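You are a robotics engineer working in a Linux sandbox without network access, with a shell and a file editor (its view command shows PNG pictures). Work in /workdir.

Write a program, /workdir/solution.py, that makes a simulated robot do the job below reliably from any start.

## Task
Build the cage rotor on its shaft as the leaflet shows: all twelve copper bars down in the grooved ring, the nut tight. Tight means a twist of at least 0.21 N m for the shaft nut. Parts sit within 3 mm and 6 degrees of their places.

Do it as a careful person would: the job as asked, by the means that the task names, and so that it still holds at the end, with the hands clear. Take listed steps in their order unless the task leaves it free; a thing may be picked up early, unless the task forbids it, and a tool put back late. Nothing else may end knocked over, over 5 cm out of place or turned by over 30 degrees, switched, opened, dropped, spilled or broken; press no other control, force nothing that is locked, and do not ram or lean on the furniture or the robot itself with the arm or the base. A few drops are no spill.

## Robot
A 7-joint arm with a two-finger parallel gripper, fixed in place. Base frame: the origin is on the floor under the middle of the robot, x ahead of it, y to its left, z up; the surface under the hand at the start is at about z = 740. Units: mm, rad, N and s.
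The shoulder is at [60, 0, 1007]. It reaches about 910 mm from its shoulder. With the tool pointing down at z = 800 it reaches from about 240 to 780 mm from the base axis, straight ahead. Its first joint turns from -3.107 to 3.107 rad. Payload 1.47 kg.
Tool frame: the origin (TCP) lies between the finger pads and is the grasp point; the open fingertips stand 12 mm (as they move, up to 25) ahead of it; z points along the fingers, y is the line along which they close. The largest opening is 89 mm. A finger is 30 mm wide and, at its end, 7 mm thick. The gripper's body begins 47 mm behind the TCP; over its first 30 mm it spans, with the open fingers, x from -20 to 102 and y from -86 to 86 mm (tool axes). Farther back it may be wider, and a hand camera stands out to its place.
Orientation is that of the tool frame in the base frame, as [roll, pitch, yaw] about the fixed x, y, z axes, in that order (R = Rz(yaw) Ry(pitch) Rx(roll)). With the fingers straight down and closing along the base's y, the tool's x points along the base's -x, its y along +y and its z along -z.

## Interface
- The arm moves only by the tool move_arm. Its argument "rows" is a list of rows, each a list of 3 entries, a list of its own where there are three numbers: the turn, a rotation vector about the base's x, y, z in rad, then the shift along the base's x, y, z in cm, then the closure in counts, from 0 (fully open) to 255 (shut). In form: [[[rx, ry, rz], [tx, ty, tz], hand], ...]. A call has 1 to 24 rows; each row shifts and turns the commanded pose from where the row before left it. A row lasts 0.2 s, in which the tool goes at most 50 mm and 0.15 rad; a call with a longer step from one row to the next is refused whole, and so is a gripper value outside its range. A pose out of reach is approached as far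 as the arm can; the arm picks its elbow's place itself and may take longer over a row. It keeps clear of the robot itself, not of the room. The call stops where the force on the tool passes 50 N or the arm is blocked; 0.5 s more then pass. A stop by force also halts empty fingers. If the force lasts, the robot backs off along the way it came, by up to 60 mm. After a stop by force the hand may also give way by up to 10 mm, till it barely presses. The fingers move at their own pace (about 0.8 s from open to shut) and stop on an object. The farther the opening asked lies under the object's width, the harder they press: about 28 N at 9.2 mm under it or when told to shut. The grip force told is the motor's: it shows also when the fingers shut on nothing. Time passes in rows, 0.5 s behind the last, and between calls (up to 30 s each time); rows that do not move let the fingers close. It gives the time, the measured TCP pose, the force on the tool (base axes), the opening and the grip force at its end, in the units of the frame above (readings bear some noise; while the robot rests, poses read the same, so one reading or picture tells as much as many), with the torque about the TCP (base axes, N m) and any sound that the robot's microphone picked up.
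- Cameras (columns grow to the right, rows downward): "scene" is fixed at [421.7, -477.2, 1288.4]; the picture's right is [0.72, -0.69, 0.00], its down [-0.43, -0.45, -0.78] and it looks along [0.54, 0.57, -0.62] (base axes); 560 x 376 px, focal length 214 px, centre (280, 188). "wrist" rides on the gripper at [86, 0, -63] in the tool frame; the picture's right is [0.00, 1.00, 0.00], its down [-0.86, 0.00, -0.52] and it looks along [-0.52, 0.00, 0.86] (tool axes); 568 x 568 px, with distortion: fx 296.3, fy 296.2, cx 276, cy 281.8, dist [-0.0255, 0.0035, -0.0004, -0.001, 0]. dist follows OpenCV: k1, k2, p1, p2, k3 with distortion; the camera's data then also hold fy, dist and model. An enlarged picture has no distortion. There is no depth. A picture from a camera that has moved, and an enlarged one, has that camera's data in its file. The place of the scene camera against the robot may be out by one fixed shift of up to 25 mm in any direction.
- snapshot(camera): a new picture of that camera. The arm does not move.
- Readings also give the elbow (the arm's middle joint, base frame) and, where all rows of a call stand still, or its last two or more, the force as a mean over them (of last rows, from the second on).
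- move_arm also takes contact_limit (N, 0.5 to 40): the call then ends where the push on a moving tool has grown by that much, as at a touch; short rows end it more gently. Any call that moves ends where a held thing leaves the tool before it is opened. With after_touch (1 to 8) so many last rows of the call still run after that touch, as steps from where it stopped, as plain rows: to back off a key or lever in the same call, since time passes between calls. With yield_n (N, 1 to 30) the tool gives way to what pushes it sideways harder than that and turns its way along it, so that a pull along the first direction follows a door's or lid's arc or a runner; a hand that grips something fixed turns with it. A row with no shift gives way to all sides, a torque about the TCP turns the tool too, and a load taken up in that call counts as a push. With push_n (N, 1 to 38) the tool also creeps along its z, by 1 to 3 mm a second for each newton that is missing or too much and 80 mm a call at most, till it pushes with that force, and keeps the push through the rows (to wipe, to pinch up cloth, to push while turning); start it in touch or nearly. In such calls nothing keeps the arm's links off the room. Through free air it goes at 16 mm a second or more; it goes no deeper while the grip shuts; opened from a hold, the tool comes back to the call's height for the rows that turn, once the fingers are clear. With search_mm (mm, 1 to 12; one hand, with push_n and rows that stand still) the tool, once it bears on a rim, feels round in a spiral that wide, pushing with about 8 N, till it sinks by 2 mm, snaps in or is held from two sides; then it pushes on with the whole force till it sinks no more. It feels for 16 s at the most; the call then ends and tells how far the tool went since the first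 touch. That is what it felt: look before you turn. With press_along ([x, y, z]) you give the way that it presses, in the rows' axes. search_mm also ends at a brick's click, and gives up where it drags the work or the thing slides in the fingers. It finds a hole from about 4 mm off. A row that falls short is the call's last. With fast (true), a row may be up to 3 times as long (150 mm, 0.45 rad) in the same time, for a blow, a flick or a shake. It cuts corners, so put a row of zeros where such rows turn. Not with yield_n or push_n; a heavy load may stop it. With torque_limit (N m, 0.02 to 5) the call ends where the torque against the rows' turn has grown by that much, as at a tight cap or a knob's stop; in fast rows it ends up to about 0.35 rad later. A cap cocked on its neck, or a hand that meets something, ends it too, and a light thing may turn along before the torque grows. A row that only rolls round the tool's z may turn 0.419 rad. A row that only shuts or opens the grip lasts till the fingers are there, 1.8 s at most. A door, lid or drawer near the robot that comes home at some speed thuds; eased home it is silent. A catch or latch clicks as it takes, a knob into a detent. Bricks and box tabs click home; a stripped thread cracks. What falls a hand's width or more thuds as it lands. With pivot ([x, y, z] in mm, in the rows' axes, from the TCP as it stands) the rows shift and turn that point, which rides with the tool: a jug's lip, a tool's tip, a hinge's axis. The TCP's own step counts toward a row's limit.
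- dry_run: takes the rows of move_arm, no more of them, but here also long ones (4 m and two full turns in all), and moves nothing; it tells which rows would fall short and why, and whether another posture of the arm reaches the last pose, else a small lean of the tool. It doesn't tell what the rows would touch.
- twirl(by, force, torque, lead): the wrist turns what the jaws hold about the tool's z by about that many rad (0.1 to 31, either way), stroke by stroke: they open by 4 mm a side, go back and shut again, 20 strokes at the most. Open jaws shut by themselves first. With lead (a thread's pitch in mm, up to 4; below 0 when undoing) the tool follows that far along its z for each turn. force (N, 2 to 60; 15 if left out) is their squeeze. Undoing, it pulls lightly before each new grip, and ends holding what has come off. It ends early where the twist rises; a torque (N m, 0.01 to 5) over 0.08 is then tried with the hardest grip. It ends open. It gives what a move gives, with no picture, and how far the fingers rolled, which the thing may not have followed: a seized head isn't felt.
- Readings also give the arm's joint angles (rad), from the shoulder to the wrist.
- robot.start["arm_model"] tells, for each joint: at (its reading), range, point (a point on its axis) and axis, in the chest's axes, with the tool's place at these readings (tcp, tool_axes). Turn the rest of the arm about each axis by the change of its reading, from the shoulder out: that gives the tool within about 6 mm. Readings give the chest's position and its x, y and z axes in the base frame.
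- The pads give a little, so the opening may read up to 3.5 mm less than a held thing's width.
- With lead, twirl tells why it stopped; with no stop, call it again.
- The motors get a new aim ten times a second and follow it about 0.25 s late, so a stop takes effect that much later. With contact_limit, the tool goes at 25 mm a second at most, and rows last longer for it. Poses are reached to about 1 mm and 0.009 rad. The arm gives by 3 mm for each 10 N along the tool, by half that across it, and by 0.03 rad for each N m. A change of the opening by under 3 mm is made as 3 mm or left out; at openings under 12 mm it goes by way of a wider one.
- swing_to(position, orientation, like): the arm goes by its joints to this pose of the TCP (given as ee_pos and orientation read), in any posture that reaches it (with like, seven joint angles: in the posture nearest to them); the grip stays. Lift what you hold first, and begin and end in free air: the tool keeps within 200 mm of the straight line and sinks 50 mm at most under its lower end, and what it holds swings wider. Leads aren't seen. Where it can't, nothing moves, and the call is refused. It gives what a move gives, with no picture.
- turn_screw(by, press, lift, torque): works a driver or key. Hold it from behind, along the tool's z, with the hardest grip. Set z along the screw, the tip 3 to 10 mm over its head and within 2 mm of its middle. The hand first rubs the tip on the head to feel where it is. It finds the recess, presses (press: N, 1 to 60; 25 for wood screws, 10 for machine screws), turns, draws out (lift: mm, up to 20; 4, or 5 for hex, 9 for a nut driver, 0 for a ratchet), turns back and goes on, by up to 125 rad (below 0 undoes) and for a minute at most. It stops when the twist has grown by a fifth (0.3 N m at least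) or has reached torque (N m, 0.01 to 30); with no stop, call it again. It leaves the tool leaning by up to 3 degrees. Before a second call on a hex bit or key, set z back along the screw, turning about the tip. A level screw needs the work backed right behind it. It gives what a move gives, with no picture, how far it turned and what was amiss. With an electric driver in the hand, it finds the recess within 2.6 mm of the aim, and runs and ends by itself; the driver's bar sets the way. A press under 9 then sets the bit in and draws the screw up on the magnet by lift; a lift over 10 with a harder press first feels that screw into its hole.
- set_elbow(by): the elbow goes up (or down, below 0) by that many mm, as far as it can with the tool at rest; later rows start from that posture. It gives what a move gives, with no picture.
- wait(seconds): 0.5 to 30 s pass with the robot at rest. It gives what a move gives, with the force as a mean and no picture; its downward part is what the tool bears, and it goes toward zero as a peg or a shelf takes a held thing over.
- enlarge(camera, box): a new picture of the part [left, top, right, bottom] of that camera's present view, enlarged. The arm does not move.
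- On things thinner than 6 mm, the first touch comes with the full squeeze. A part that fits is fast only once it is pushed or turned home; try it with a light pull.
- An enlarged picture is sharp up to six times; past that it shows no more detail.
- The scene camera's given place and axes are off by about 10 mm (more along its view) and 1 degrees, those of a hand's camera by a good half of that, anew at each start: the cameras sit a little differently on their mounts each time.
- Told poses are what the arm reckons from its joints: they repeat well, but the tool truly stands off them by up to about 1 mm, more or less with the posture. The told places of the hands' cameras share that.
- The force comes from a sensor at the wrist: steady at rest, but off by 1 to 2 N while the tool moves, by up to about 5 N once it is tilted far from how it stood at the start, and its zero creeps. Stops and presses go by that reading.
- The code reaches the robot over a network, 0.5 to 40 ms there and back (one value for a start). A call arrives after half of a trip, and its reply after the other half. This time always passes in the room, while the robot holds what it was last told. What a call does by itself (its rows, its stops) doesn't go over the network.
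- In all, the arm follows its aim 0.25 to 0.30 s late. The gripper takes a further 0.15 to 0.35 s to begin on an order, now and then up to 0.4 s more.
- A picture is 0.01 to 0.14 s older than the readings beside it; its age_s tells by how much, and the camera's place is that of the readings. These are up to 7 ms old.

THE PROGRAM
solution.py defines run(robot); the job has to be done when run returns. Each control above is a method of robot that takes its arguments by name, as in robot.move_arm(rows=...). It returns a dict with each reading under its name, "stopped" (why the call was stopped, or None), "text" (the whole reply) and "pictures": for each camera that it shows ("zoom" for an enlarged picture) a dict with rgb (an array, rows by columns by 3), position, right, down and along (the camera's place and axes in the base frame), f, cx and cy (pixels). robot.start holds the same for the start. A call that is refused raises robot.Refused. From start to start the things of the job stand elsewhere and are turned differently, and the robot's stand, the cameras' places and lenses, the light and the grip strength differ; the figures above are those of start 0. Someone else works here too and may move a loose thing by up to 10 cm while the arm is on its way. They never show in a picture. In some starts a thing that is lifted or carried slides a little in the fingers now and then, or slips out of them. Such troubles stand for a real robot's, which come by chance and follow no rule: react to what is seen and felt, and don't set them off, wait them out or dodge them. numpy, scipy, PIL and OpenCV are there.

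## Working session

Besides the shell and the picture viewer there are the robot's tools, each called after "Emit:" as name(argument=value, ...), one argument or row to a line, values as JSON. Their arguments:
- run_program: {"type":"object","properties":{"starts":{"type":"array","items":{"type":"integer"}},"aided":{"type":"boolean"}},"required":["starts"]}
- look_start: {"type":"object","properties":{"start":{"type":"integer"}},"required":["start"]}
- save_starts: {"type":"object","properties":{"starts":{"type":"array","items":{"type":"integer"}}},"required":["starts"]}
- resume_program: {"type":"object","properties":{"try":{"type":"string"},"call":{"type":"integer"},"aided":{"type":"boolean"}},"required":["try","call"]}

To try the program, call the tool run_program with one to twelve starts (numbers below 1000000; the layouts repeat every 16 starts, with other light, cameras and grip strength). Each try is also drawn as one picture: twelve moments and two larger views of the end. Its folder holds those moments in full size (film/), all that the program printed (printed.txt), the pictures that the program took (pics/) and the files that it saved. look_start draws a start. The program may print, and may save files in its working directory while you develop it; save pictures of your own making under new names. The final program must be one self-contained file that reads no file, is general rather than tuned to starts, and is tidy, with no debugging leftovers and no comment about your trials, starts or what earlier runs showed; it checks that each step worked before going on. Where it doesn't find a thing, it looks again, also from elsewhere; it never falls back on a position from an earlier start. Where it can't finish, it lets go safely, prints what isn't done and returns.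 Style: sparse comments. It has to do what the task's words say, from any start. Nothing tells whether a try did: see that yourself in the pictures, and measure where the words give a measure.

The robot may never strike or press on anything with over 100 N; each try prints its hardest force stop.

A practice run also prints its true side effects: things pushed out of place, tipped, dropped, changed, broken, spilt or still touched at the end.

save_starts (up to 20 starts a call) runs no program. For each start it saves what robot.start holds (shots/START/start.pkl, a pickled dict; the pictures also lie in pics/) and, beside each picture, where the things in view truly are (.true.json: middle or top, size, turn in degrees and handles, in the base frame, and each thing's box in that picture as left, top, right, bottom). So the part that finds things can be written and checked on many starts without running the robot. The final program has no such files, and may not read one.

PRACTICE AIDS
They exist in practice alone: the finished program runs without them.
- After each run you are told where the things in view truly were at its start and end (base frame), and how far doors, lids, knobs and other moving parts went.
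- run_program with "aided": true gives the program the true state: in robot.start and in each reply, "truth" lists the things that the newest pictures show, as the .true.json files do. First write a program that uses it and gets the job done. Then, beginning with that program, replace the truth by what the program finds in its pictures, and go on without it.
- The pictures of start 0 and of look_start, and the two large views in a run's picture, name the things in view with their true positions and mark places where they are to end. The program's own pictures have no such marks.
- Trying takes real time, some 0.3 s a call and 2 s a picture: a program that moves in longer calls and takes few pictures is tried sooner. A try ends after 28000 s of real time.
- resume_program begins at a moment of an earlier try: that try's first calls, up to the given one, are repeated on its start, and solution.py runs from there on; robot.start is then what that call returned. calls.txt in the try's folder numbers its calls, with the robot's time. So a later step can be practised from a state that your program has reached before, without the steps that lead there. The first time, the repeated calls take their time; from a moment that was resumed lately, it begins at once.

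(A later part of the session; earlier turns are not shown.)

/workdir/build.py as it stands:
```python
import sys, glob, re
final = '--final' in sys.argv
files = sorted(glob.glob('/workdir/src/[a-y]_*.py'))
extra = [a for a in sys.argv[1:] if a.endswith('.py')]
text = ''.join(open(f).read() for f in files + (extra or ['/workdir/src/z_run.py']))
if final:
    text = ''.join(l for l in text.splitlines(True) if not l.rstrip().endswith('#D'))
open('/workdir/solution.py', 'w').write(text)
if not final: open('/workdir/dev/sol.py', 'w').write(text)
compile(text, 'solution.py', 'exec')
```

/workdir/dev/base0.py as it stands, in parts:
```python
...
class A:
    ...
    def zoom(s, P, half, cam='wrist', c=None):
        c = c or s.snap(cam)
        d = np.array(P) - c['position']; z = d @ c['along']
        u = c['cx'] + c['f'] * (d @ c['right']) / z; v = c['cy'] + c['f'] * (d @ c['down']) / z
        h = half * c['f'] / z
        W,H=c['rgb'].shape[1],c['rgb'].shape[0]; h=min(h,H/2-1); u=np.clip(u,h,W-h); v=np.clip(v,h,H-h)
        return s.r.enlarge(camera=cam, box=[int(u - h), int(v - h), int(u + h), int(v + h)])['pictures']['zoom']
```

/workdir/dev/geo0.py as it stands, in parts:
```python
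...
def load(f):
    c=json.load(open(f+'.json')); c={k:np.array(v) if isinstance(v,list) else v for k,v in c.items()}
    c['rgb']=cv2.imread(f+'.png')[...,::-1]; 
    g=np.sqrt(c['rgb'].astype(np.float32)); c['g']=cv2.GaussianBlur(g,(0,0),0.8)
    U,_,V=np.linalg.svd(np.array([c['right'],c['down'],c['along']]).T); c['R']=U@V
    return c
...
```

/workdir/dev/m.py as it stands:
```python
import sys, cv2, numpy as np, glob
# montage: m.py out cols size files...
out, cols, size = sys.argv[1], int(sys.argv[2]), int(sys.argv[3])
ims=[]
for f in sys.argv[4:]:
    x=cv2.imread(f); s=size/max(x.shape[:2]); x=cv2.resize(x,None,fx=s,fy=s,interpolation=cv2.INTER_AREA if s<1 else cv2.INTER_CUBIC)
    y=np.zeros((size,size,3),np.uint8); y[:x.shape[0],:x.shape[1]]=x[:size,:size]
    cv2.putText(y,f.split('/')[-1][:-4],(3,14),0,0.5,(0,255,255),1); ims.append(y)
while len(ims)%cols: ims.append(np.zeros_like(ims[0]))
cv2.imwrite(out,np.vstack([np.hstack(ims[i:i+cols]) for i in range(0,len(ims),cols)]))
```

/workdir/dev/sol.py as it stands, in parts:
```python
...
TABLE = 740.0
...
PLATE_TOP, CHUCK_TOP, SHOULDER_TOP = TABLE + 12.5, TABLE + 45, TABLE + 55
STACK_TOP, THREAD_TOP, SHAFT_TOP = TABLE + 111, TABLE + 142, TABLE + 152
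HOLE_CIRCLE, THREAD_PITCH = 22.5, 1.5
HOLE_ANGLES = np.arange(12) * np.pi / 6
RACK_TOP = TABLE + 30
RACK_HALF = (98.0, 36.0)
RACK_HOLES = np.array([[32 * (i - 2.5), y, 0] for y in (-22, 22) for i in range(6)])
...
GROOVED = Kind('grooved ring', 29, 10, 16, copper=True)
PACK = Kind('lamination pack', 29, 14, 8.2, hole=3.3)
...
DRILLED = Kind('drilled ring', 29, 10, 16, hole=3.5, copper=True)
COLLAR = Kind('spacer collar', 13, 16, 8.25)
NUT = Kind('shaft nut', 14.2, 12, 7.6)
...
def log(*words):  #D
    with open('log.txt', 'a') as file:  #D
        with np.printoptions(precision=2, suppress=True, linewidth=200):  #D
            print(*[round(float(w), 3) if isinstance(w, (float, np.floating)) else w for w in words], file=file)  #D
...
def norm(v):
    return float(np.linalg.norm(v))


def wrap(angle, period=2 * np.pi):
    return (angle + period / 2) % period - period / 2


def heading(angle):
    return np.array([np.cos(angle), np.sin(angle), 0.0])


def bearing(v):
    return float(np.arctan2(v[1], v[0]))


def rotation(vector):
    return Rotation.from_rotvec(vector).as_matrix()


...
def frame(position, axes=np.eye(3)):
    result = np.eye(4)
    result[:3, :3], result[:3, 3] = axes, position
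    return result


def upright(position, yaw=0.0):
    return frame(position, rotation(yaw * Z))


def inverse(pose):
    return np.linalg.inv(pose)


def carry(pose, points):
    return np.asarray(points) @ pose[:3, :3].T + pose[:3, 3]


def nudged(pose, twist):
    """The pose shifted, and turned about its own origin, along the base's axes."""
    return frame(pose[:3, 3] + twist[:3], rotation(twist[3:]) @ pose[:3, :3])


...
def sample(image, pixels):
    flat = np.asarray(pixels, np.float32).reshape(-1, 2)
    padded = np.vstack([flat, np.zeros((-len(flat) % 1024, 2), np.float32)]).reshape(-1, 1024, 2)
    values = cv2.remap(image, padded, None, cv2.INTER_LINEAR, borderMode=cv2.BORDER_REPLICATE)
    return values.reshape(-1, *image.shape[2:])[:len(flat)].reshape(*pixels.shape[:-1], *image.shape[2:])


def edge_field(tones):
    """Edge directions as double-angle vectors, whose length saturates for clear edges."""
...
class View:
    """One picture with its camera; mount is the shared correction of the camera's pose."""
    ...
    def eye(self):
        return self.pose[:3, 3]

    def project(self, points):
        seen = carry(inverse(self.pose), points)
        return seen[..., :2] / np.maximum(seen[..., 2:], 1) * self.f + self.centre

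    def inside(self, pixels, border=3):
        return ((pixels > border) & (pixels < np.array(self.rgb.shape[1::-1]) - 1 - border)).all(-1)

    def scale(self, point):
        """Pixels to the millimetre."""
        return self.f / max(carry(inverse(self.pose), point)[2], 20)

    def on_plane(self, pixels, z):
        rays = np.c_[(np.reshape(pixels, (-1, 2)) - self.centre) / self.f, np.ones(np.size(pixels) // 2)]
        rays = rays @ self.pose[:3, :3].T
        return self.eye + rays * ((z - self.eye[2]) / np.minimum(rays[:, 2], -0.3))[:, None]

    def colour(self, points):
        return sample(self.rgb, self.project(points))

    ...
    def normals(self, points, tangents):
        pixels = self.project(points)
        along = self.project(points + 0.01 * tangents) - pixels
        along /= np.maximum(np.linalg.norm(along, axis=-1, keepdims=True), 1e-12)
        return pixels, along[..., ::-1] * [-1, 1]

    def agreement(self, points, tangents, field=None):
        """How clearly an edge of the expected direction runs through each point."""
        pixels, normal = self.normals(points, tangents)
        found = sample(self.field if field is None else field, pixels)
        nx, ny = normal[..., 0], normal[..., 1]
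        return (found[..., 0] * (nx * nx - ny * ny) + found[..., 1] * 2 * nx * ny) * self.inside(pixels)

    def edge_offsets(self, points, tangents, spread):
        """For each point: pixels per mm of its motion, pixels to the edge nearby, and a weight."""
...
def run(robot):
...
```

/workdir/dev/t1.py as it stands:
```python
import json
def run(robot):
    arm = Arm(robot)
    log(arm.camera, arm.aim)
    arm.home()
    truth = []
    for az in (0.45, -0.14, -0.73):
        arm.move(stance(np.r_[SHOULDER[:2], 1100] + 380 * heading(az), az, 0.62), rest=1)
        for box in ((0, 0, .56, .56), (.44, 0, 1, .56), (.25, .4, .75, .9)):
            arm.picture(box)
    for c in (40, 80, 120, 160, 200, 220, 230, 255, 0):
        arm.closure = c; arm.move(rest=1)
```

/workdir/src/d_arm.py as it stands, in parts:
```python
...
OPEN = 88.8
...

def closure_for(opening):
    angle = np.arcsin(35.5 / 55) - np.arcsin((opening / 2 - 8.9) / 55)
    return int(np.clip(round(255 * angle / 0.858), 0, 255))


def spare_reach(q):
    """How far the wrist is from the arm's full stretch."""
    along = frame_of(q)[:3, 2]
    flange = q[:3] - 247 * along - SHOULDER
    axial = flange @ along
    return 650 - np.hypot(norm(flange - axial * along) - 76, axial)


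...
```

```bash
cd /workdir; ls runs; d=$(ls -d runs/* | tail -1); cat $d/log.txt | cut -c1-170; python3 dev/m.py v/a.png 6 300 $d/pics/*zoom.png runs/007*/pics/*zoom.png
```

```text
002_start0
003_start0
004_start0
005_start0
005_start12
005_start4
005_start9
[[  0.    -0.86  -0.52  85.91]
 [  1.     0.     0.     0.05]
 [ -0.    -0.52   0.86 -63.59]
 [  0.     0.     0.     1.  ]] [ 321.1  -295.2  1137.4    -3.14    0.      0.  ]
  #2 t6 mv [ 402.17  165.29 1100.      0.45    0.27   -0.56] err [-0.77 -0.29  0.  ] F [-0.1  0.3  0.3] op 88.8 0.0 
  #3 pic true-aim [-0.19  0.14  0.35 -0.15 -0.08  0.35]
  #4 pic true-aim [-0.09  0.08  0.34 -0.17 -0.06  0.35]
  #5 pic true-aim [-0.1  -0.    0.44 -0.19 -0.05  0.35]
  #6 t8 mv [ 436.28  -53.03 1100.     -0.14   -0.09   -0.61] err [ 0.02 -1.17  0.5 ] F [-0.4  0.2  0. ] op 88.8 0.1 
  #7 pic true-aim [ 0.47 -0.64  0.63  0.23  0.31  0.57]
  #8 pic true-aim [ 0.47 -0.59  0.63  0.25  0.27  0.56]
  #9 pic true-aim [ 0.48 -0.52  0.62  0.27  0.26  0.55]
  #10 t11 mv [ 343.17 -253.41 1100.     -0.73   -0.41   -0.46] err [-0.27 -0.99  0.1 ] F [0.  0.1 0.1] op 88.8 0.1 
  #11 pic true-aim [ 0.34 -0.91  0.27  0.6   0.58  0.07]
  #12 pic true-aim [ 0.43 -0.95  0.27  0.62  0.55  0.08]
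  #13 pic true-aim [ 0.41 -0.87  0.17  0.64  0.54  0.08]
  #14 t12 mv [ 343.17 -253.41 1100.     -0.73   -0.41   -0.46] err [-0.07 -0.69 -0.1 ] F [-0.1  0.2  0. ] op 74.7 0.0  mean force: [-0.12, 0.07, 0.04]
  #15 t13 mv [ 343.17 -253.41 1100.     -0.73   -0.41   -0.46] err [-0.07 -0.59  0.  ] F [-0.2  0.2  0. ] op 60.7 0.1  mean force: [-0.1, 0.11, 0.02]
  #16 t14 mv [ 343.17 -253.41 1100.     -0.73   -0.41   -0.46] err [-0.07 -0.59  0.  ] F [0.  0.1 0.1] op 46.6 0.1  mean force: [-0.12, 0.08, 0.04]
  #17 t16 mv [ 343.17 -253.41 1100.     -0.73   -0.41   -0.46] err [-0.07 -0.59  0.  ] F [-0.1  0.   0. ] op 32.9 0.0  mean force: [-0.12, 0.1, 0.04]
  #18 t17 mv [ 343.17 -253.41 1100.     -0.73   -0.41   -0.46] err [-0.07 -0.59  0.  ] F [-0.2  0.  -0.1] op 18.9 0.1  mean force: [-0.12, 0.05, 0.03]
  #19 t18 mv [ 343.17 -253.41 1100.     -0.73   -0.41   -0.46] err [-0.07 -0.59  0.  ] F [-0.1 -0.2  0.2] op 11.8 0.0  mean force: [-0.11, 0.05, 0.05]
  #20 t19 mv [ 343.17 -253.41 1100.     -0.73   -0.41   -0.46] err [-0.07 -0.59  0.  ] F [-0.1  0.2 -0.2] op 8.1 0.1  mean force: [-0.09, 0.0, 0.03]
  #21 t20 mv [ 343.17 -253.41 1100.     -0.73   -0.41   -0.46] err [-0.07 -0.59  0.  ] F [-0.1  0.   0.1] op 0.0 22.0  mean force: [-0.09, -0.02, 0.0]
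  #22 t22 mv [ 343.17 -253.41 1100.     -0.73   -0.41   -0.46] err [-0.07 -0.59  0.  ] F [-0.1  0.  -0.1] op 88.8 0.0  mean force: [-0.12, -0.02, 0.03][ WARN:0@0.179] global loadsave.cpp:275 findDecoder imread_('runs/007*/pics/*zoom.png'): can't open/read file: check file path/integrity
Traceback (most recent call last):
  File "/workdir/dev/m.py", line 6, in <module>
    x=cv2.imread(f); s=size/max(x.shape[:2]); x=cv2.resize(x,None,fx=s,fy=s,interpolation=cv2.INTER_AREA if s<1 else cv2.INTER_CUBIC)
                                ^^^^^^^
AttributeError: 'NoneType' object has no attribute 'shape'
```

View /workdir/v/a.png

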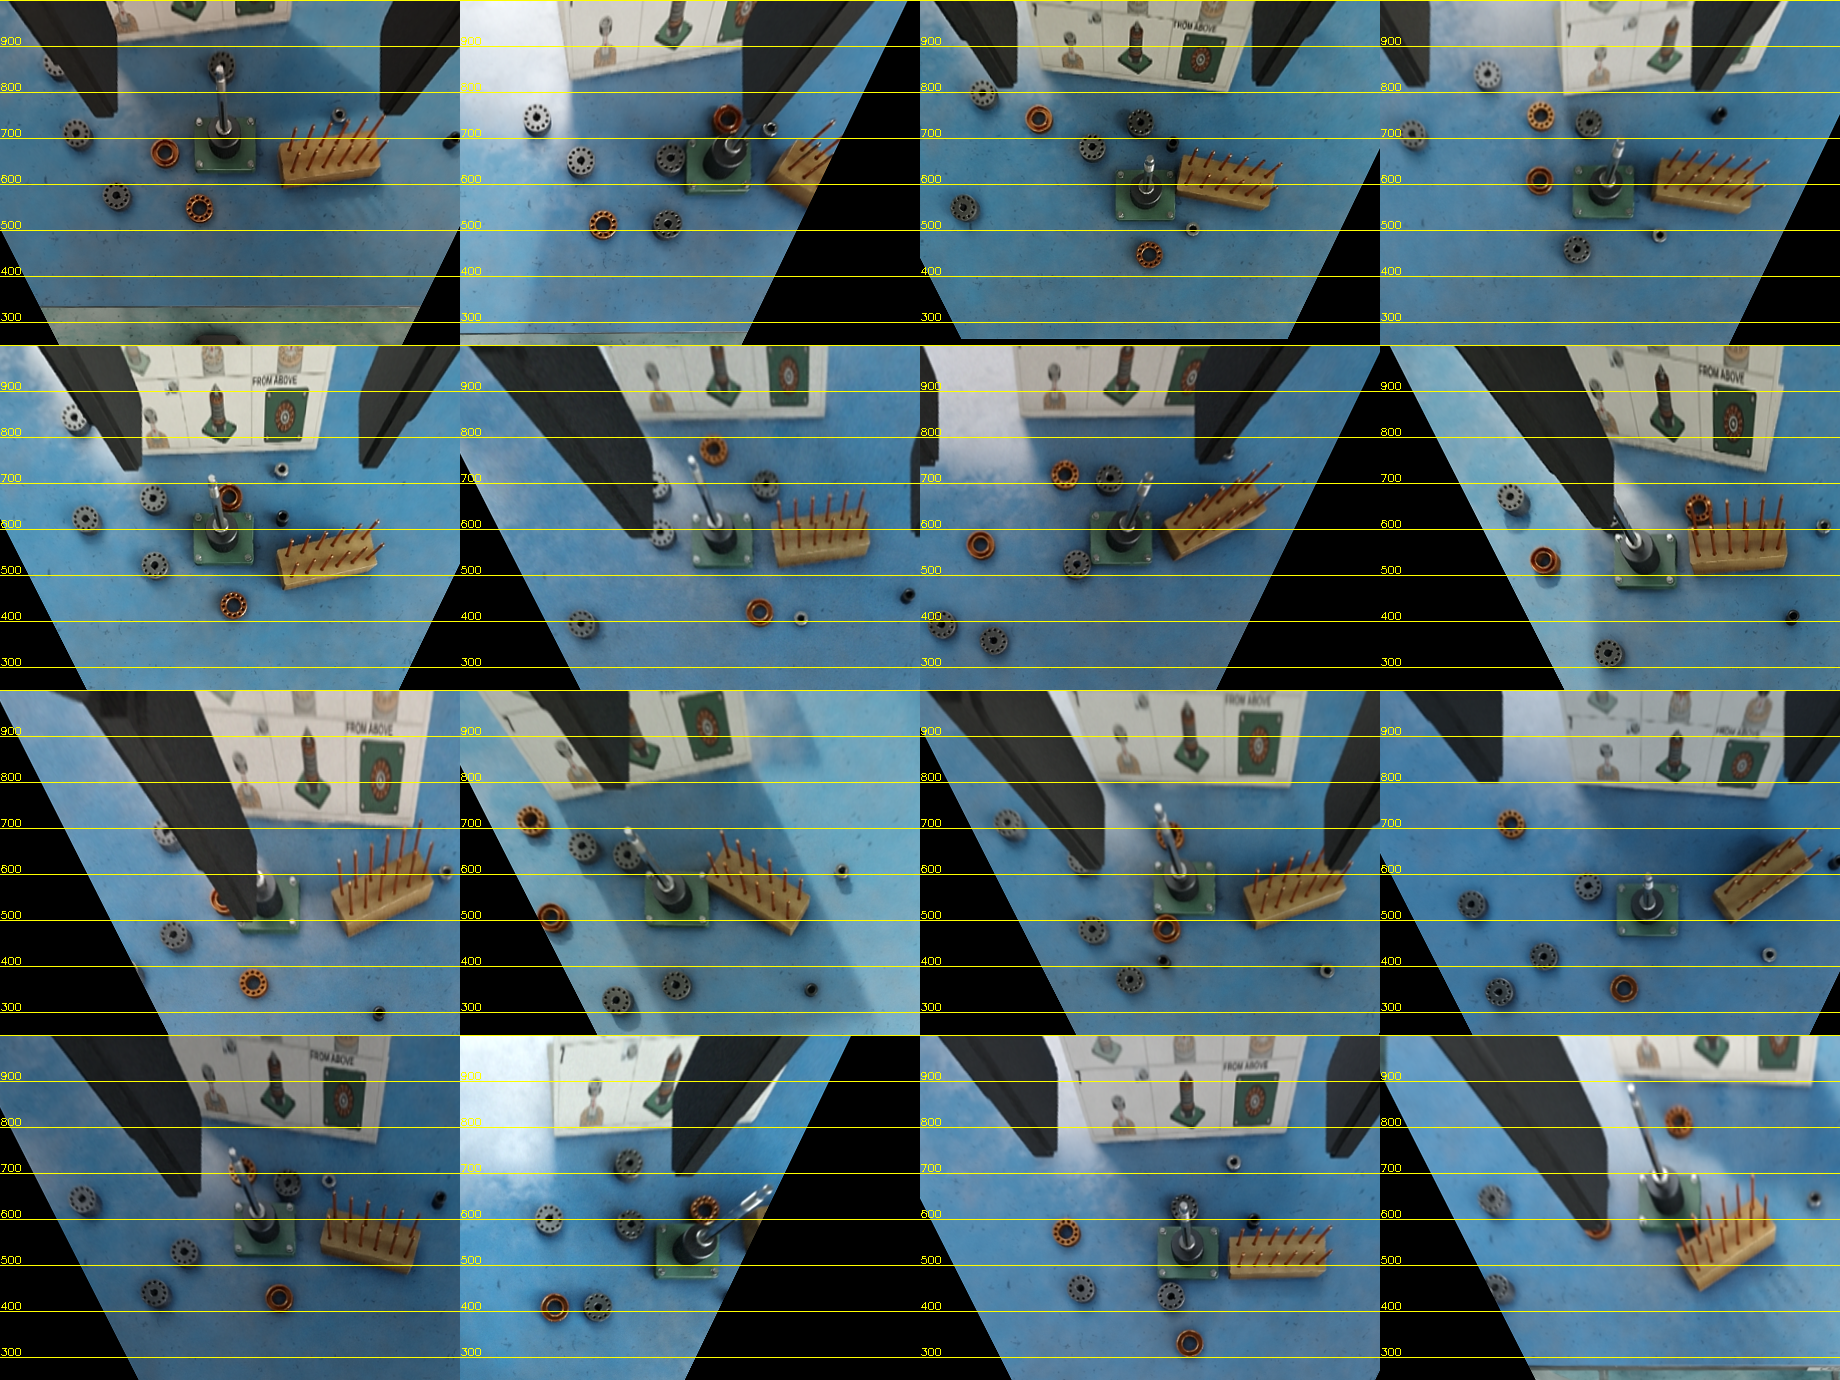

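```bash
cd /workdir; python3 - <<'E'
s=open('src/d_arm.py').read()
a=s.index("def closure_for"); b=s.index("def spare_reach")
s=s[:a]+"def closure_for(opening):\n    return int(np.clip(round((OPEN - opening) / 0.35), 0, 255))\n\n\n"+s[b:]
open('src/d_arm.py','w').write(s)
E
python3 dev/m.py v/a.png 6 280 runs/005_start{12,0}/pics/*zoom.png
```

```text
(no output)
```

View /workdir/v/a.png

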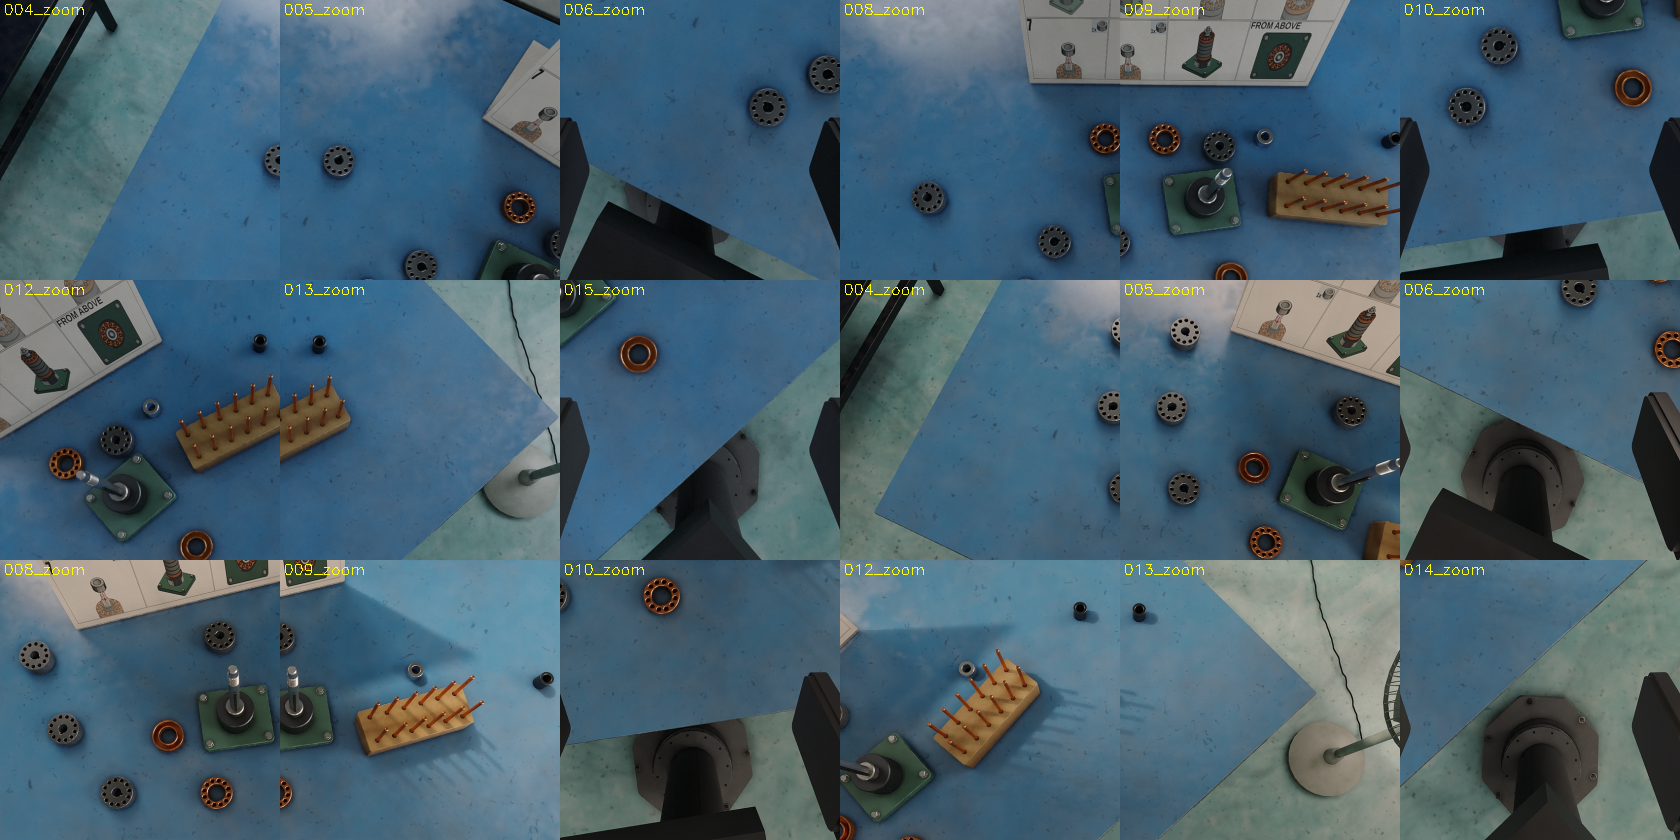

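```bash
cd /workdir; cat > src/c_find.py <<'E'
# ---------------------------------------------------------------- shapes
# A shape maps the eye's place, in the thing's own frame, to the curves seen from there.
# A curve is an array of points with their tangents.

def circle(radius, z, centre=(0, 0), count=48):
    a = (np.arange(count) + 0.5) * 2 * np.pi / count
    return np.c_[centre[0] + radius * np.cos(a), centre[1] + radius * np.sin(a), np.full(count, z),
                 -np.sin(a), np.cos(a), np.zeros(count)]


def line(a, b, count=16):
    a, b = np.array(a, float), np.array(b, float)
    return np.c_[np.linspace(a, b, count), np.tile((b - a) / norm(b - a), (count, 1))]


def rectangle(half_x, half_y, z):
    sides = [line([s * half_x, -0.85 * half_y, z], [s * half_x, 0.85 * half_y, z]) for s in (-1, 1)]
    return np.vstack(sides + [line([-0.85 * half_x, s * half_y, z], [0.85 * half_x, s * half_y, z]) for s in (-1, 1)])


def flanks(radius, low, high, eye, centre=(0, 0), count=8):
    """The two lines that bound a cylinder as the eye sees it."""
    toward = eye[:2] - centre
    spread = np.arccos(min(1.0, radius / max(norm(toward), 1e-6)))
    feet = [np.r_[centre, 0] + radius * heading(bearing(toward) + s * spread) for s in (-1, 1)]
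    return np.vstack([line(foot + low * Z, foot + high * Z, count) for foot in feet])


def facing(curve, eye):
    return curve[((eye - curve[:, :3])[:, :2] * curve[:, :2]).sum(1) > 0]


def unhidden(curve, eye, radius, low, high):
    """Drops the points that a cylinder on the z axis hides."""
    rays = curve[:, None, :3] + (eye - curve[:, None, :3]) * np.linspace(0.01, 0.9, 80)[:, None]
    within = (np.hypot(rays[..., 0], rays[..., 1]) < radius) & (rays[..., 2] > low) & (rays[..., 2] < high)
    return curve[~within.any(1)]


def part_shape(kind):
    """A ring about its middle; the keyway lies along x and the groove opens toward z."""
    def curves(eye):
        side = 1 if eye[2] > 0 else -1
        face = side * (kind.height / 2 - 0.8)
        found = [circle(kind.radius, face, count=72), circle(kind.bore, face)]
        if kind.hole:
            found.append(np.vstack([circle(kind.hole, face, HOLE_CIRCLE * heading(a)[:2], 12) for a in HOLE_ANGLES]))
        if kind is GROOVED and side > 0:
            found += [circle(26.4, face), circle(18.6, face)]
        if norm(eye[:2]) > kind.radius + 0.25 * abs(eye[2]):
            found.append(np.vstack([facing(circle(kind.radius, -face), eye), flanks(kind.radius, -face, face, eye, count=4)]))
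        return found
    return curves


def on_shaft(shape, pose):
    """The shape of a part at this pose, less what the shaft hides."""
    top = SHAFT_TOP - pose[2, 3]
    return lambda eye: [unhidden(curve, eye, 9.5, 0, top) for curve in shape(eye)]


def fixture_shape(eye):
    """About the foot of the shaft's axis, on the table."""
    lower = [circle(15.5, 53.8), circle(33, 43.5, count=72), rectangle(55, 65, 11.7)]
    for radius, low, high in ((10.5, 55, 142), (7, 142, 152), (32.5, 12, 43)):
        lower = [unhidden(curve, eye, radius, low, high) for curve in lower]
    return [circle(4.5, 152, count=32), circle(6, 150.5, count=32), *lower]


def key_shape(eye):
    """The key's outer edges and its foot, for a key along x."""
    edges = [line([10.3, y, 58], [10.3, y, 107], 24) for y in (-2, 2)]
    return [unhidden(curve, eye, 8.3, 55, 142) for curve in edges]


def rack_shape(eye):
    """About the middle of its top."""
    holes = np.vstack([circle(4, 0, hole[:2], 10) for hole in RACK_HOLES])
    return [rectangle(*RACK_HALF, -0.7), holes]


def bar_shape(eye):
    """About its middle: its flanks, the end nearer to the eye and the visible edge of the other."""
    side = 1 if eye[2] > 0 else -1
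    return [flanks(3, -34, 34, eye, count=30), circle(3, side * 35.8, count=16),
            facing(circle(3, -side * 35.8, count=24), eye)]


# ---------------------------------------------------------------- fitting

SLIDE, SLIDE_TURN, MOVE, MOVE_TURN, ANY = [0, 1], [0, 1, 5], [0, 1, 2], [0, 1, 2, 5], [0, 1, 2, 3, 4, 5]


def curves_at(view, shape, pose):
    return [curve for curve in shape(carry(inverse(pose), view.eye)) if len(curve)]


def placed(curve, pose):
    return carry(pose, curve[:, :3]), curve[:, 3:] @ pose[:3, :3].T


def grid(*spans):
    """All twists with the given (index, reach, step) spans."""
    axes = [[0.0]] * 6
    for index, reach, step in spans:
        axes[index] = np.arange(-reach, reach + step / 2, step)
    return np.array(list(itertools.product(*axes)))


def search(view, shape, pose, twists, blur):
    """The best of the poses that the twists give, judged on edges blurred by so many mm."""
    field = cv2.GaussianBlur(view.field, (0, 0), max(0.8, blur * view.scale(pose[:3, 3])))
    curves = curves_at(view, shape, pose)
    shares = np.concatenate([np.full(len(curve), 1 / len(curve)) for curve in curves])
    points, tangents = placed(np.vstack(curves), frame(np.zeros(3), pose[:3, :3]))
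    scores = []
    for batch in np.array_split(twists, len(twists) // 500 + 1):
        turns = rotation(batch[:, 3:]).transpose(0, 2, 1)
        moved = points @ turns + (pose[:3, 3] + batch[:, :3])[:, None]
        scores.append(view.agreement(moved, tangents @ turns, field) @ shares)
    return nudged(pose, twists[np.concatenate(scores).argmax()])


def spreads(view, pose, start):
    """Search widths in pixels, from start mm down to about a pixel."""
    widest = max(1.5, start * view.scale(pose[:3, 3]))
    return np.r_[np.geomspace(widest, 1.3, 10), 1.3, 1.3]


def refine(view, shape, pose, free, start=1.0, axes=np.eye(3)):
    """Draws the shape onto the edges; free lists the shifts and turns, along axes, that may change."""
    basis = np.kron(np.eye(2), axes)[:, free]
    damping = np.diag(np.array([0.05, 0.05, 0.05, 20, 20, 20])[free])
    for spread in spreads(view, pose, start):
        points, tangents = placed(np.vstack(curves_at(view, shape, pose)), pose)
        slope, offset, weight = view.edge_offsets(points, tangents, spread)
        rows = np.c_[slope, np.cross(points - pose[:3, 3], slope)] @ basis
        step = np.linalg.solve(rows.T * weight @ rows + damping, rows.T * weight @ offset)
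        pose = nudged(pose, basis @ step * 1.3)
    return pose


def support(view, shape, pose):
    """For each curve, the share of it that runs along an edge."""
    shares = []
    for curve in curves_at(view, shape, pose):
        points, tangents = placed(curve, pose)
        pixels, normal = view.normals(points, tangents)
        slack = max(1.0, 0.25 * view.scale(pose[:3, 3]))
        double = np.c_[normal[:, 0] ** 2 - normal[:, 1] ** 2, 2 * normal[:, 0] * normal[:, 1]]
        near = [(sample(view.field, pixels + s * slack * normal) * double).sum(1) for s in (-1, 0, 1)]
        shares.append(np.mean((np.max(near, axis=0) > 0.45) & view.inside(pixels)))
    return np.array(shares)


def calibrate(views, fixture):
    """Finds the fixture's pose and the camera's true seat on the hand from several views."""
    mount, sights = views[0].mount, []
    for view in views:
        pose = search(view, fixture_shape, fixture, grid((0, 20, 2), (1, 20, 2), (2, 15, 3)), 1.2)
        pose = refine(view, fixture_shape, pose, MOVE_TURN, 1.5)
        pose = refine(view, fixture_shape, pose, ANY, 0.6)
        log('sight', pose[:3, 3], support(view, fixture_shape, pose))  #D
        if support(view, fixture_shape, pose).mean() > 0.6:
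            points, tangents = placed(np.vstack(curves_at(view, fixture_shape, pose)), pose)
            sights.append((view, carry(inverse(pose), points), *view.normals(points, tangents)))
    if len(sights) < 4:
        return None
    for _ in range(6):
        rows, errors = [], []
        for view, local, pixels, normal in sights:
            points, axes = carry(fixture, local), view.pose[:3, :3]
            now = view.project(points)
            slope = np.stack([((view.project(points + 0.01 * a) - now) * normal).sum(1) / 0.01 for a in (X, Y, Z)], 1)
            rows.append(np.c_[-slope @ axes, -np.cross(points - view.eye, slope) @ axes,
                              slope[:, :2], np.cross(points - fixture[:3, 3], slope)[:, 2]])
            errors.append(((pixels - now) * normal).sum(1))
        step = np.linalg.lstsq(np.vstack(rows), np.concatenate(errors), rcond=None)[0]
        mount += step[:6]
        fixture = nudged(fixture, np.r_[step[6:8], 0, 0, 0, step[8]])
    log('mount', mount[:3], mount[3:] * 100, 'fixture', fixture[:3, 3], bearing(fixture[:, 0]), 'rms', [round(float(np.std(e)), 2) for e in errors])  #D
    return fixture if np.std(np.concatenate(errors)) < 3 else None


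def key_bearing(views, fixture):
    """The direction in which the dark key stands out from the shaft."""
    def darkness(angle):
        pose, found = upright(fixture[:3, 3], angle), []
        for view in views:
            if heading(angle) @ (view.eye - fixture[:3, 3]) > 35:
                edges = np.mean([view.agreement(*placed(c, pose)).mean() for c in curves_at(view, key_shape, pose)])
                face = view.colour(placed(line([10.3, 0, 58], [10.3, 0, 107]), pose)[0])
                found.append(edges - np.median(face[:, 2]) / np.median(view.rgb[..., 2]))
        return np.mean(found) if found else -9
    angles = np.radians(np.arange(0, 360, 3.0))
    best = angles[np.argmax([darkness(a) for a in angles])]
    log('key', np.sort([darkness(a) for a in angles])[::-1][:12])  #D
    angles = best + np.radians(np.arange(-3, 3.1, 0.5))
    return wrap(angles[np.argmax([darkness(a) for a in angles])])


# ---------------------------------------------------------------- finding

@dataclass
class Thing:
    kind: Kind
    pose: np.ndarray
    score: float = 0.0

    @property
    def place(self):
        return self.pose[:3, 3]


def redness(rgb):
    return (rgb[..., 0] - rgb[..., 2]) / (rgb[..., 0] + rgb[..., 2] + 20)


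def round_places(view, z):
    """Places on the plane z where the picture shows a circle of a part's size."""
    plan, valid, origin = view.plan(z)
    field = edge_field(cv2.GaussianBlur(np.sqrt(plan + 4), (0, 0), 0.6))[0] * valid[..., None]
    y, x = np.mgrid[-33:34, -33:34]
    radius, double, places = np.hypot(x, y), 2 * np.arctan2(y, x), []
    for radii, kinds in (((28.7,), (PACK, DRILLED, GROOVED)), ((13.5, 8), (NUT, COLLAR))):
        ring = sum(np.exp(-(radius - r) ** 2 / 1.5) / r for r in radii)
        score = sum(cv2.filter2D(field[..., i].astype(np.float32), -1, (ring * wave(double) / ring.sum()).astype(np.float32))
                    for i, wave in enumerate((np.cos, np.sin)))
        peaks = np.argwhere((score > 0.33) & (score == cv2.dilate(score, np.ones((25, 25)))))
        peaks = sorted(peaks, key=lambda peak: -score[tuple(peak)])[:10]
        places += [(np.r_[origin + peak[::-1], z], kinds) for peak in peaks]
    return places


def face_colour(view, kind, pose):
    side = np.sign(carry(inverse(pose), view.eye)[2])
    radius = {PACK: 15, DRILLED: 27.5, GROOVED: 22.5}.get(kind, (kind.radius + kind.bore) / 2)
    return np.median(view.colour(placed(circle(radius, side * kind.height / 2), pose)[0]), axis=0)


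def judged(view, kind, pose, shape=None):
    """The part with a score for how well the picture bears it out."""
    shares = support(view, shape or part_shape(kind), pose)
    score = shares[:4 if kind is GROOVED else 3 if kind.hole else 2]
    if (redness(face_colour(view, kind, pose)) > 0.22) != kind.copper:
        score = score * 0.5
    return Thing(kind, pose, float(score.mean() + score.min()) / 2)


def with_keyway(view, pose):
    """Turns a pack's frame by whole holes till x points into the keyway."""
    z = np.sign(carry(inverse(pose), view.eye)[2]) * (PACK.height / 2 - 0.4)
    shades = []
    for angle in HOLE_ANGLES:
        turned = pose @ upright([0, 0, 0], angle)
        slot, face = (view.colour(carry(turned, [[r, y, z] for y in (-1, 0, 1)])).sum() for r in (9.7, 14))
        shades.append((slot + 30) / (face + 30))
    log('   keyway', np.sort(shades)[:4])  #D
    return pose @ upright([0, 0, 0], HOLE_ANGLES[np.argmin(shades)])


def fit_flat(view, kind, place, reach=2.0):
    """Fits a part that lies flat near the place."""
    shape, pose = part_shape(kind), upright(place)
    spans = [(0, reach, 1), (1, reach, 1)] + ([(5, np.pi / 12, np.pi / 60)] if kind.hole else [])
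    pose = search(view, shape, pose, grid(*spans), 0.6)
    return judged(view, kind, refine(view, shape, pose, SLIDE_TURN if kind.hole else SLIDE, 0.7))


def flat_parts(view, level=TABLE):
    """The parts that lie flat on the level."""
    found = []
    for place, kinds in round_places(view, level + 12):
        pixel = view.project(place)
        fits = [fit_flat(view, kind, view.on_plane(pixel, level + kind.height - 0.8)[0] - (kind.height / 2 - 0.8) * Z, 1)
                for kind in kinds]
        if kinds[0] is NUT:
            fits = [max(fits, key=lambda fit: small_part_match(view, fit))]
        found.append(max(fits, key=lambda fit: fit.score))
        if DEBUG: log('   cand', place, [(f.kind.name[:5], round(f.score, 2), face_colour(view, f.kind, f.pose).round()) for f in fits])  #D
    return distinct([thing for thing in found if thing.score > 0.6])


def small_part_match(view, thing):
    """Tells the nut from the collar, by their sizes and the bright face of the nut."""
    shape = part_shape(thing.kind)
    edges = np.mean([view.agreement(*placed(c, thing.pose)).mean() for c in curves_at(view, shape, thing.pose)[:2]])
    around = np.median(view.colour(placed(circle(24, -thing.kind.height / 2), thing.pose)[0]), axis=0)
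    shine = np.log((face_colour(view, thing.kind, thing.pose)[1] + 5) / (0.6 * around[1] + 5))
    return edges + 0.3 * np.clip(shine, -1, 1) * (1 if thing.kind is NUT else -1)


def distinct(things):
    kept = []
    for thing in sorted(things, key=lambda t: -t.score - t.kind.radius / 50):
        if all(norm((thing.place - other.place)[:2]) > 0.8 * (thing.kind.radius + other.kind.radius) for other in kept):
            kept.append(thing)
    return kept


def patches(mask, origin, least, most):
    """Middle and direction of the long side of each patch of a fitting area."""
    mask = cv2.morphologyEx(mask.astype(np.uint8), cv2.MORPH_CLOSE, np.ones((5, 5)))
    mask = cv2.morphologyEx(mask, cv2.MORPH_OPEN, np.ones((9, 9)))
    for contour in cv2.findContours(mask, cv2.RETR_EXTERNAL, cv2.CHAIN_APPROX_SIMPLE)[0]:
        middle, (width, height), angle = cv2.minAreaRect(contour)
        if least < width * height < most:
            yield origin + middle, np.radians(angle + (90 if height > width else 0))


def best_of(view, shape, guesses, twists, least):
    found = []
    for pose in guesses:
        pose = search(view, shape, pose, twists, 2.0)
        pose = refine(view, shape, refine(view, shape, pose, SLIDE_TURN, 2.5), MOVE_TURN, 1.0)
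        found.append((support(view, shape, pose).mean(), pose))
        if DEBUG: log('   patch', pose[:3, 3], bearing(pose[:, 0]), support(view, shape, pose))  #D
    return [entry for entry in found if entry[0] > least]


def fixtures_in(view):
    plan, valid, origin = view.plan(PLATE_TOP)
    red, green, blue = plan.transpose(2, 0, 1)
    mask = valid & (green > 1.12 * red + 2) & (green > 1.02 * blue)
    guesses = [upright(np.r_[middle, TABLE], angle + turn)
               for middle, angle in patches(mask, origin, 8000, 24000) for turn in (0, np.pi / 2)]
    return best_of(view, fixture_shape, guesses, grid((0, 15, 3), (1, 15, 3), (5, 0.1, 0.05)), 0.6)


def racks_in(view):
    plan, valid, origin = view.plan(RACK_TOP)
    mask = valid & (redness(plan) > 0.15) & (plan[..., 1] > 0.6 * plan[..., 0])
    guesses = [upright(np.r_[middle, RACK_TOP], angle) for middle, angle in patches(mask, origin, 9000, 32000)]
    return best_of(view, rack_shape, guesses, grid((0, 21, 3), (1, 21, 3), (5, 0.2, 0.04)), 0.5)


def leaflet_in(views, shaft):
    """The frame at the middle of the leaflet's foot, x pointing into it, and half its width."""
    size = np.array([460, 1000])
    origin = shaft[:2] + [60, -500]
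    x, y = np.meshgrid(np.arange(0, size[0], 2.0), np.arange(0, size[1], 2.0))
    points = np.dstack([x + origin[0], y + origin[1], np.full(x.shape, TABLE)])
    paper = np.full(x.shape, np.nan)
    for view in views:
        pixels = view.project(points)
        seen = view.inside(pixels) & (pixels[..., 1] < view.centre[1])
        paper = np.fmin(paper, np.where(seen, redness(sample(view.rgb, pixels)) > -0.08, np.nan))
    paper = np.nan_to_num(paper, nan=0.5).astype(np.float32)
    along, best = np.arange(-480, 480, 4.0), (0, None)
    for angle, depth in itertools.product(np.arange(-0.4, 0.41, 0.02), np.arange(120, 360, 4.0)):
        foot = shaft[:2] + [depth, 0] + along[:, None] * heading(angle + np.pi / 2)[:2]
        behind, before = (sample(paper, (foot + d * heading(angle)[:2] - origin) / 2) for d in (5, -5))
        runs = np.convolve(behind - before, np.ones(85) / 85, 'same')
        if runs.max() > best[0]:
            best = runs.max(), upright(np.r_[foot[runs.argmax()], TABLE], angle)
    log('leaflet', best[0], best[1][:3, 3], bearing(best[1][:, 0]))  #D
    return best[1] if best[0] > 0.5 else None


DEBUG = False  #D
#D
#D
E
cat > dev/off.py <<'E'
import json, glob, time, sys, numpy as np, cv2
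import sol
from sol import *
np.set_printoptions(precision=2,suppress=True,linewidth=200)
sol.log=lambda *w: print(*[round(float(x),3) if isinstance(x,(float,np.floating)) else x for x in w])
def pic(f):
    c=json.load(open(f[:-4]+'.json')); c['rgb']=cv2.imread(f)[...,::-1]; return c
def zooms(run): return sorted(glob.glob(f'/workdir/runs/{run}/pics/*zoom.png'),key=lambda f:int(f.split('/')[-1].split('_')[0]))
def bycall(run):
    import re
    L=open(f'/workdir/runs/{run}/log.txt').read()
    return dict(zip([int(x) for x in re.findall(r'#(\d+) pic',L)],zooms(run)))
def mount_of(run):
    import re
    l=[l for l in open(f'/workdir/runs/{run}/log.txt') if l.startswith('mount')][-1]
    v=[np.array(x.split(),float) for x in re.findall(r'\[([^\]]*)\]',l)[:3]]
    return np.r_[v[0],v[1]/100],v[2]
def overlay(view,items,s=1):
    im=cv2.resize(np.ascontiguousarray(view.rgb[...,::-1]).astype(np.uint8),None,fx=s,fy=s,interpolation=cv2.INTER_CUBIC)
    for shape,pose in items:
        for c in curves_at(view,shape,pose):
            for u in view.project(placed(c,pose)[0]): cv2.circle(im,tuple(int(x) for x in np.clip(((u+0.5)*s-0.5)*16,-1e5,1e5)),10,(0,255,0),-1,cv2.LINE_AA,4)
    return im
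E
python3 build.py dev/t1.py; cd dev; cat > o1.py <<'E'
from off import *
for st in (0,4,9,12):
    t=time.time(); V=[View(pic(f),np.zeros(6)) for f in zooms(f'005_start{st}')]
    A=[];F=[];R=[]
    for v in V: A+=flat_parts(v); F+=fixtures_in(v); R+=racks_in(v)
    print(st,len(A),[(a.kind.name[:5],a.place[:2].round().tolist(),round(a.score,2)) for a in distinct(A)])
    print(' fix',[(round(s,2),p[:3,3].round().tolist(),round(bearing(p[:,0]),2)) for s,p in F]); print(' rack',[(round(s,2),p[:3,3].round().tolist(),round(bearing(p[:,0]),2)) for s,p in R])
    leaflet_in(V,max(F,key=lambda e:e[0])[1][:3,3]); print(time.time()-t)
V=[View(pic(f'../runs/004_start0/pics/{k:03d}_zoom.png'),m) for m in [np.zeros(6)] for k in (63,67,72,76,80,85,89)]
t=time.time(); f=calibrate(V,upright([672,-76,740])); print(np.degrees(key_bearing(V,f)),time.time()-t)
E
python3 o1.py | sed 's/np.float64//g'
```

```text
0 28 [('groov', [655.0, 56.0], 1.0), ('drill', [541.0, -18.0], 1.0), ('lamin', [831.0, -63.0], 0.97), ('lamin', [840.0, 283.0], 0.96), ('lamin', [697.0, 243.0], 0.96), ('lamin', [563.0, 157.0], 0.94), ('shaft', [734.0, -310.0], 1.0), ('space', [680.0, -545.0], 1.0), ('space', [972.0, 154.0], 0.86), ('space', [969.0, 131.0], 0.81), ('shaft', [1036.0, 67.0], 0.7), ('shaft', [719.0, -17.0], 0.7), ('shaft', [632.0, -125.0], 0.64), ('shaft', [708.0, -53.0], 0.62)]
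 fix [((0.63), [674.0, -73.0, 736.0], 1.83), ((0.72), [674.0, -73.0, 736.0], -3.13), ((0.86), [676.0, -72.0, 737.0], 1.35), ((0.97), [676.0, -72.0, 737.0], -3.13), ((0.82), [676.0, -72.0, 736.0], -3.14), ((0.76), [676.0, -72.0, 736.0], -1.33)]
 rack [((0.82), [638.0, -287.0, 765.0], 1.71), ((0.77), [641.0, -286.0, 769.0], 1.71)]
leaflet 1.0 [915.32  15.18 740.  ] 0.1
10.57567286491394
4 36 [('groov', [661.0, -87.0], 1.0), ('lamin', [831.0, 249.0], 0.97), ('lamin', [513.0, 68.0], 0.97), ('lamin', [613.0, 218.0], 0.94), ('drill', [430.0, -98.0], 0.94), ('lamin', [655.0, 79.0], 0.93), ('shaft', [718.0, -199.0], 1.0), ('space', [612.0, -206.0], 0.98), ('shaft', [818.0, 74.0], 0.76), ('shaft', [590.0, -64.0], 0.74), ('shaft', [615.0, -23.0], 0.69), ('shaft', [821.0, -197.0], 0.69), ('shaft', [863.0, 20.0], 0.68), ('shaft', [527.0, -22.0], 0.67), ('shaft', [528.0, -128.0], 0.67), ('shaft', [887.0, -176.0], 0.63), ('shaft', [584.0, -91.0], 0.62)]
 fix [((0.85), [575.0, -76.0, 726.0], 1.35), ((0.91), [575.0, -76.0, 726.0], -3.13), ((0.81), [575.0, -77.0, 725.0], 1.87), ((0.9), [574.0, -76.0, 727.0], -3.13), ((0.84), [575.0, -77.0, 724.0], 1.33), ((0.88), [574.0, -76.0, 727.0], -3.13), ((0.88), [575.0, -75.0, 726.0], -3.13)]
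 rack [((0.82), [523.0, -295.0, 757.0], 1.79), ((0.84), [522.0, -294.0, 759.0], 1.79)]
leaflet 1.0 [ 767.47 -108.15  740.  ] 0.02
11.082862377166748
9 33 [('groov', [473.0, 177.0], 1.0), ('drill', [675.0, 218.0], 1.0), ('lamin', [618.0, 107.0], 0.97), ('lamin', [298.0, 36.0], 0.95), ('lamin', [600.0, 13.0], 0.94), ('lamin', [332.0, -76.0], 0.93), ('shaft', [572.0, -421.0], 1.0), ('space', [331.0, -350.0], 0.98), ('shaft', [515.0, -77.0], 0.75), ('shaft', [798.0, 134.0], 0.74), ('shaft', [856.0, 84.0], 0.71), ('shaft', [842.0, -162.0], 0.69), ('shaft', [558.0, -35.0], 0.68), ('shaft', [538.0, -87.0], 0.68), ('shaft', [861.0, -131.0], 0.68), ('shaft', [799.0, 97.0], 0.66), ('shaft', [469.0, -131.0], 0.61), ('shaft', [858.0, 28.0], 0.6)]
 fix [((0.77), [515.0, -77.0, 746.0], 1.35), ((0.86), [514.0, -77.0, 749.0], 3.14), ((0.78), [514.0, -77.0, 748.0], 1.31), ((0.89), [514.0, -77.0, 748.0], 3.14), ((0.8), [514.0, -77.0, 747.0], 1.82), ((0.9), [514.0, -77.0, 748.0], 3.14)]
 rack [((0.85), [522.0, -244.0, 780.0], 1.04), ((0.84), [527.0, -241.0, 781.0], 1.04)]
leaflet 0.904 [780.92 -57.2  740.  ] 0.24
8.417507648468018
12 30 [('groov', [426.0, -214.0], 1.0), ('drill', [702.0, -132.0], 0.99), ('lamin', [436.0, 52.0], 0.96), ('lamin', [523.0, -12.0], 0.96), ('lamin', [672.0, -230.0], 0.96), ('lamin', [635.0, 205.0], 0.94), ('shaft', [679.0, -318.0], 1.0), ('space', [638.0, -556.0], 0.94), ('space', [885.0, -107.0], 0.85), ('shaft', [838.0, -354.0], 0.72), ('shaft', [927.0, -159.0], 0.72), ('shaft', [586.0, -191.0], 0.68), ('shaft', [619.0, -128.0], 0.6), ('space', [196.0, -658.0], 0.62)]
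 fix [((0.86), [576.0, -182.0, 737.0], 1.83), ((0.98), [575.0, -182.0, 738.0], 3.14), ((0.83), [575.0, -182.0, 736.0], 1.82), ((0.96), [575.0, -183.0, 737.0], -3.14)]
 rack [((0.78), [544.0, -406.0, 767.0], 1.33), ((0.69), [542.0, -406.0, 770.0], 1.33)]
leaflet 1.0 [ 799.14 -256.68  740.  ] -0.16
7.127098798751831
sight [674.78 -73.69 737.34] [0.91 0.97 1.   0.98 1.  ]
sight [682.21 -79.18 737.85] [0.88 1.   1.   1.   1.  ]
sight [679.97 -85.24 738.19] [0.91 1.   1.   1.   1.  ]
sight [679.71 -85.25 738.73] [1.   0.78 1.   1.   0.98]
sight [681.97 -79.01 738.25] [0.88 0.97 1.   0.97 0.73]
sight [674.81 -73.74 737.44] [0.97 1.   1.   1.   1.  ]
sight [669.37 -81.05 737.38] [0.88 1.   1.   0.98 1.  ]
mount [ 3.5   2.7  -1.93] [0.8  0.85 0.57] fixture [675.75 -80.11 740.  ] 0.001 rms [0.14, 0.41, 0.44, 0.34, 0.25, 0.23, 0.38]
key [0.77 0.56 0.56 0.35 0.32 0.23 0.17 0.14 0.12 0.11 0.09 0.07]
-180.0 4.491225481033325
```

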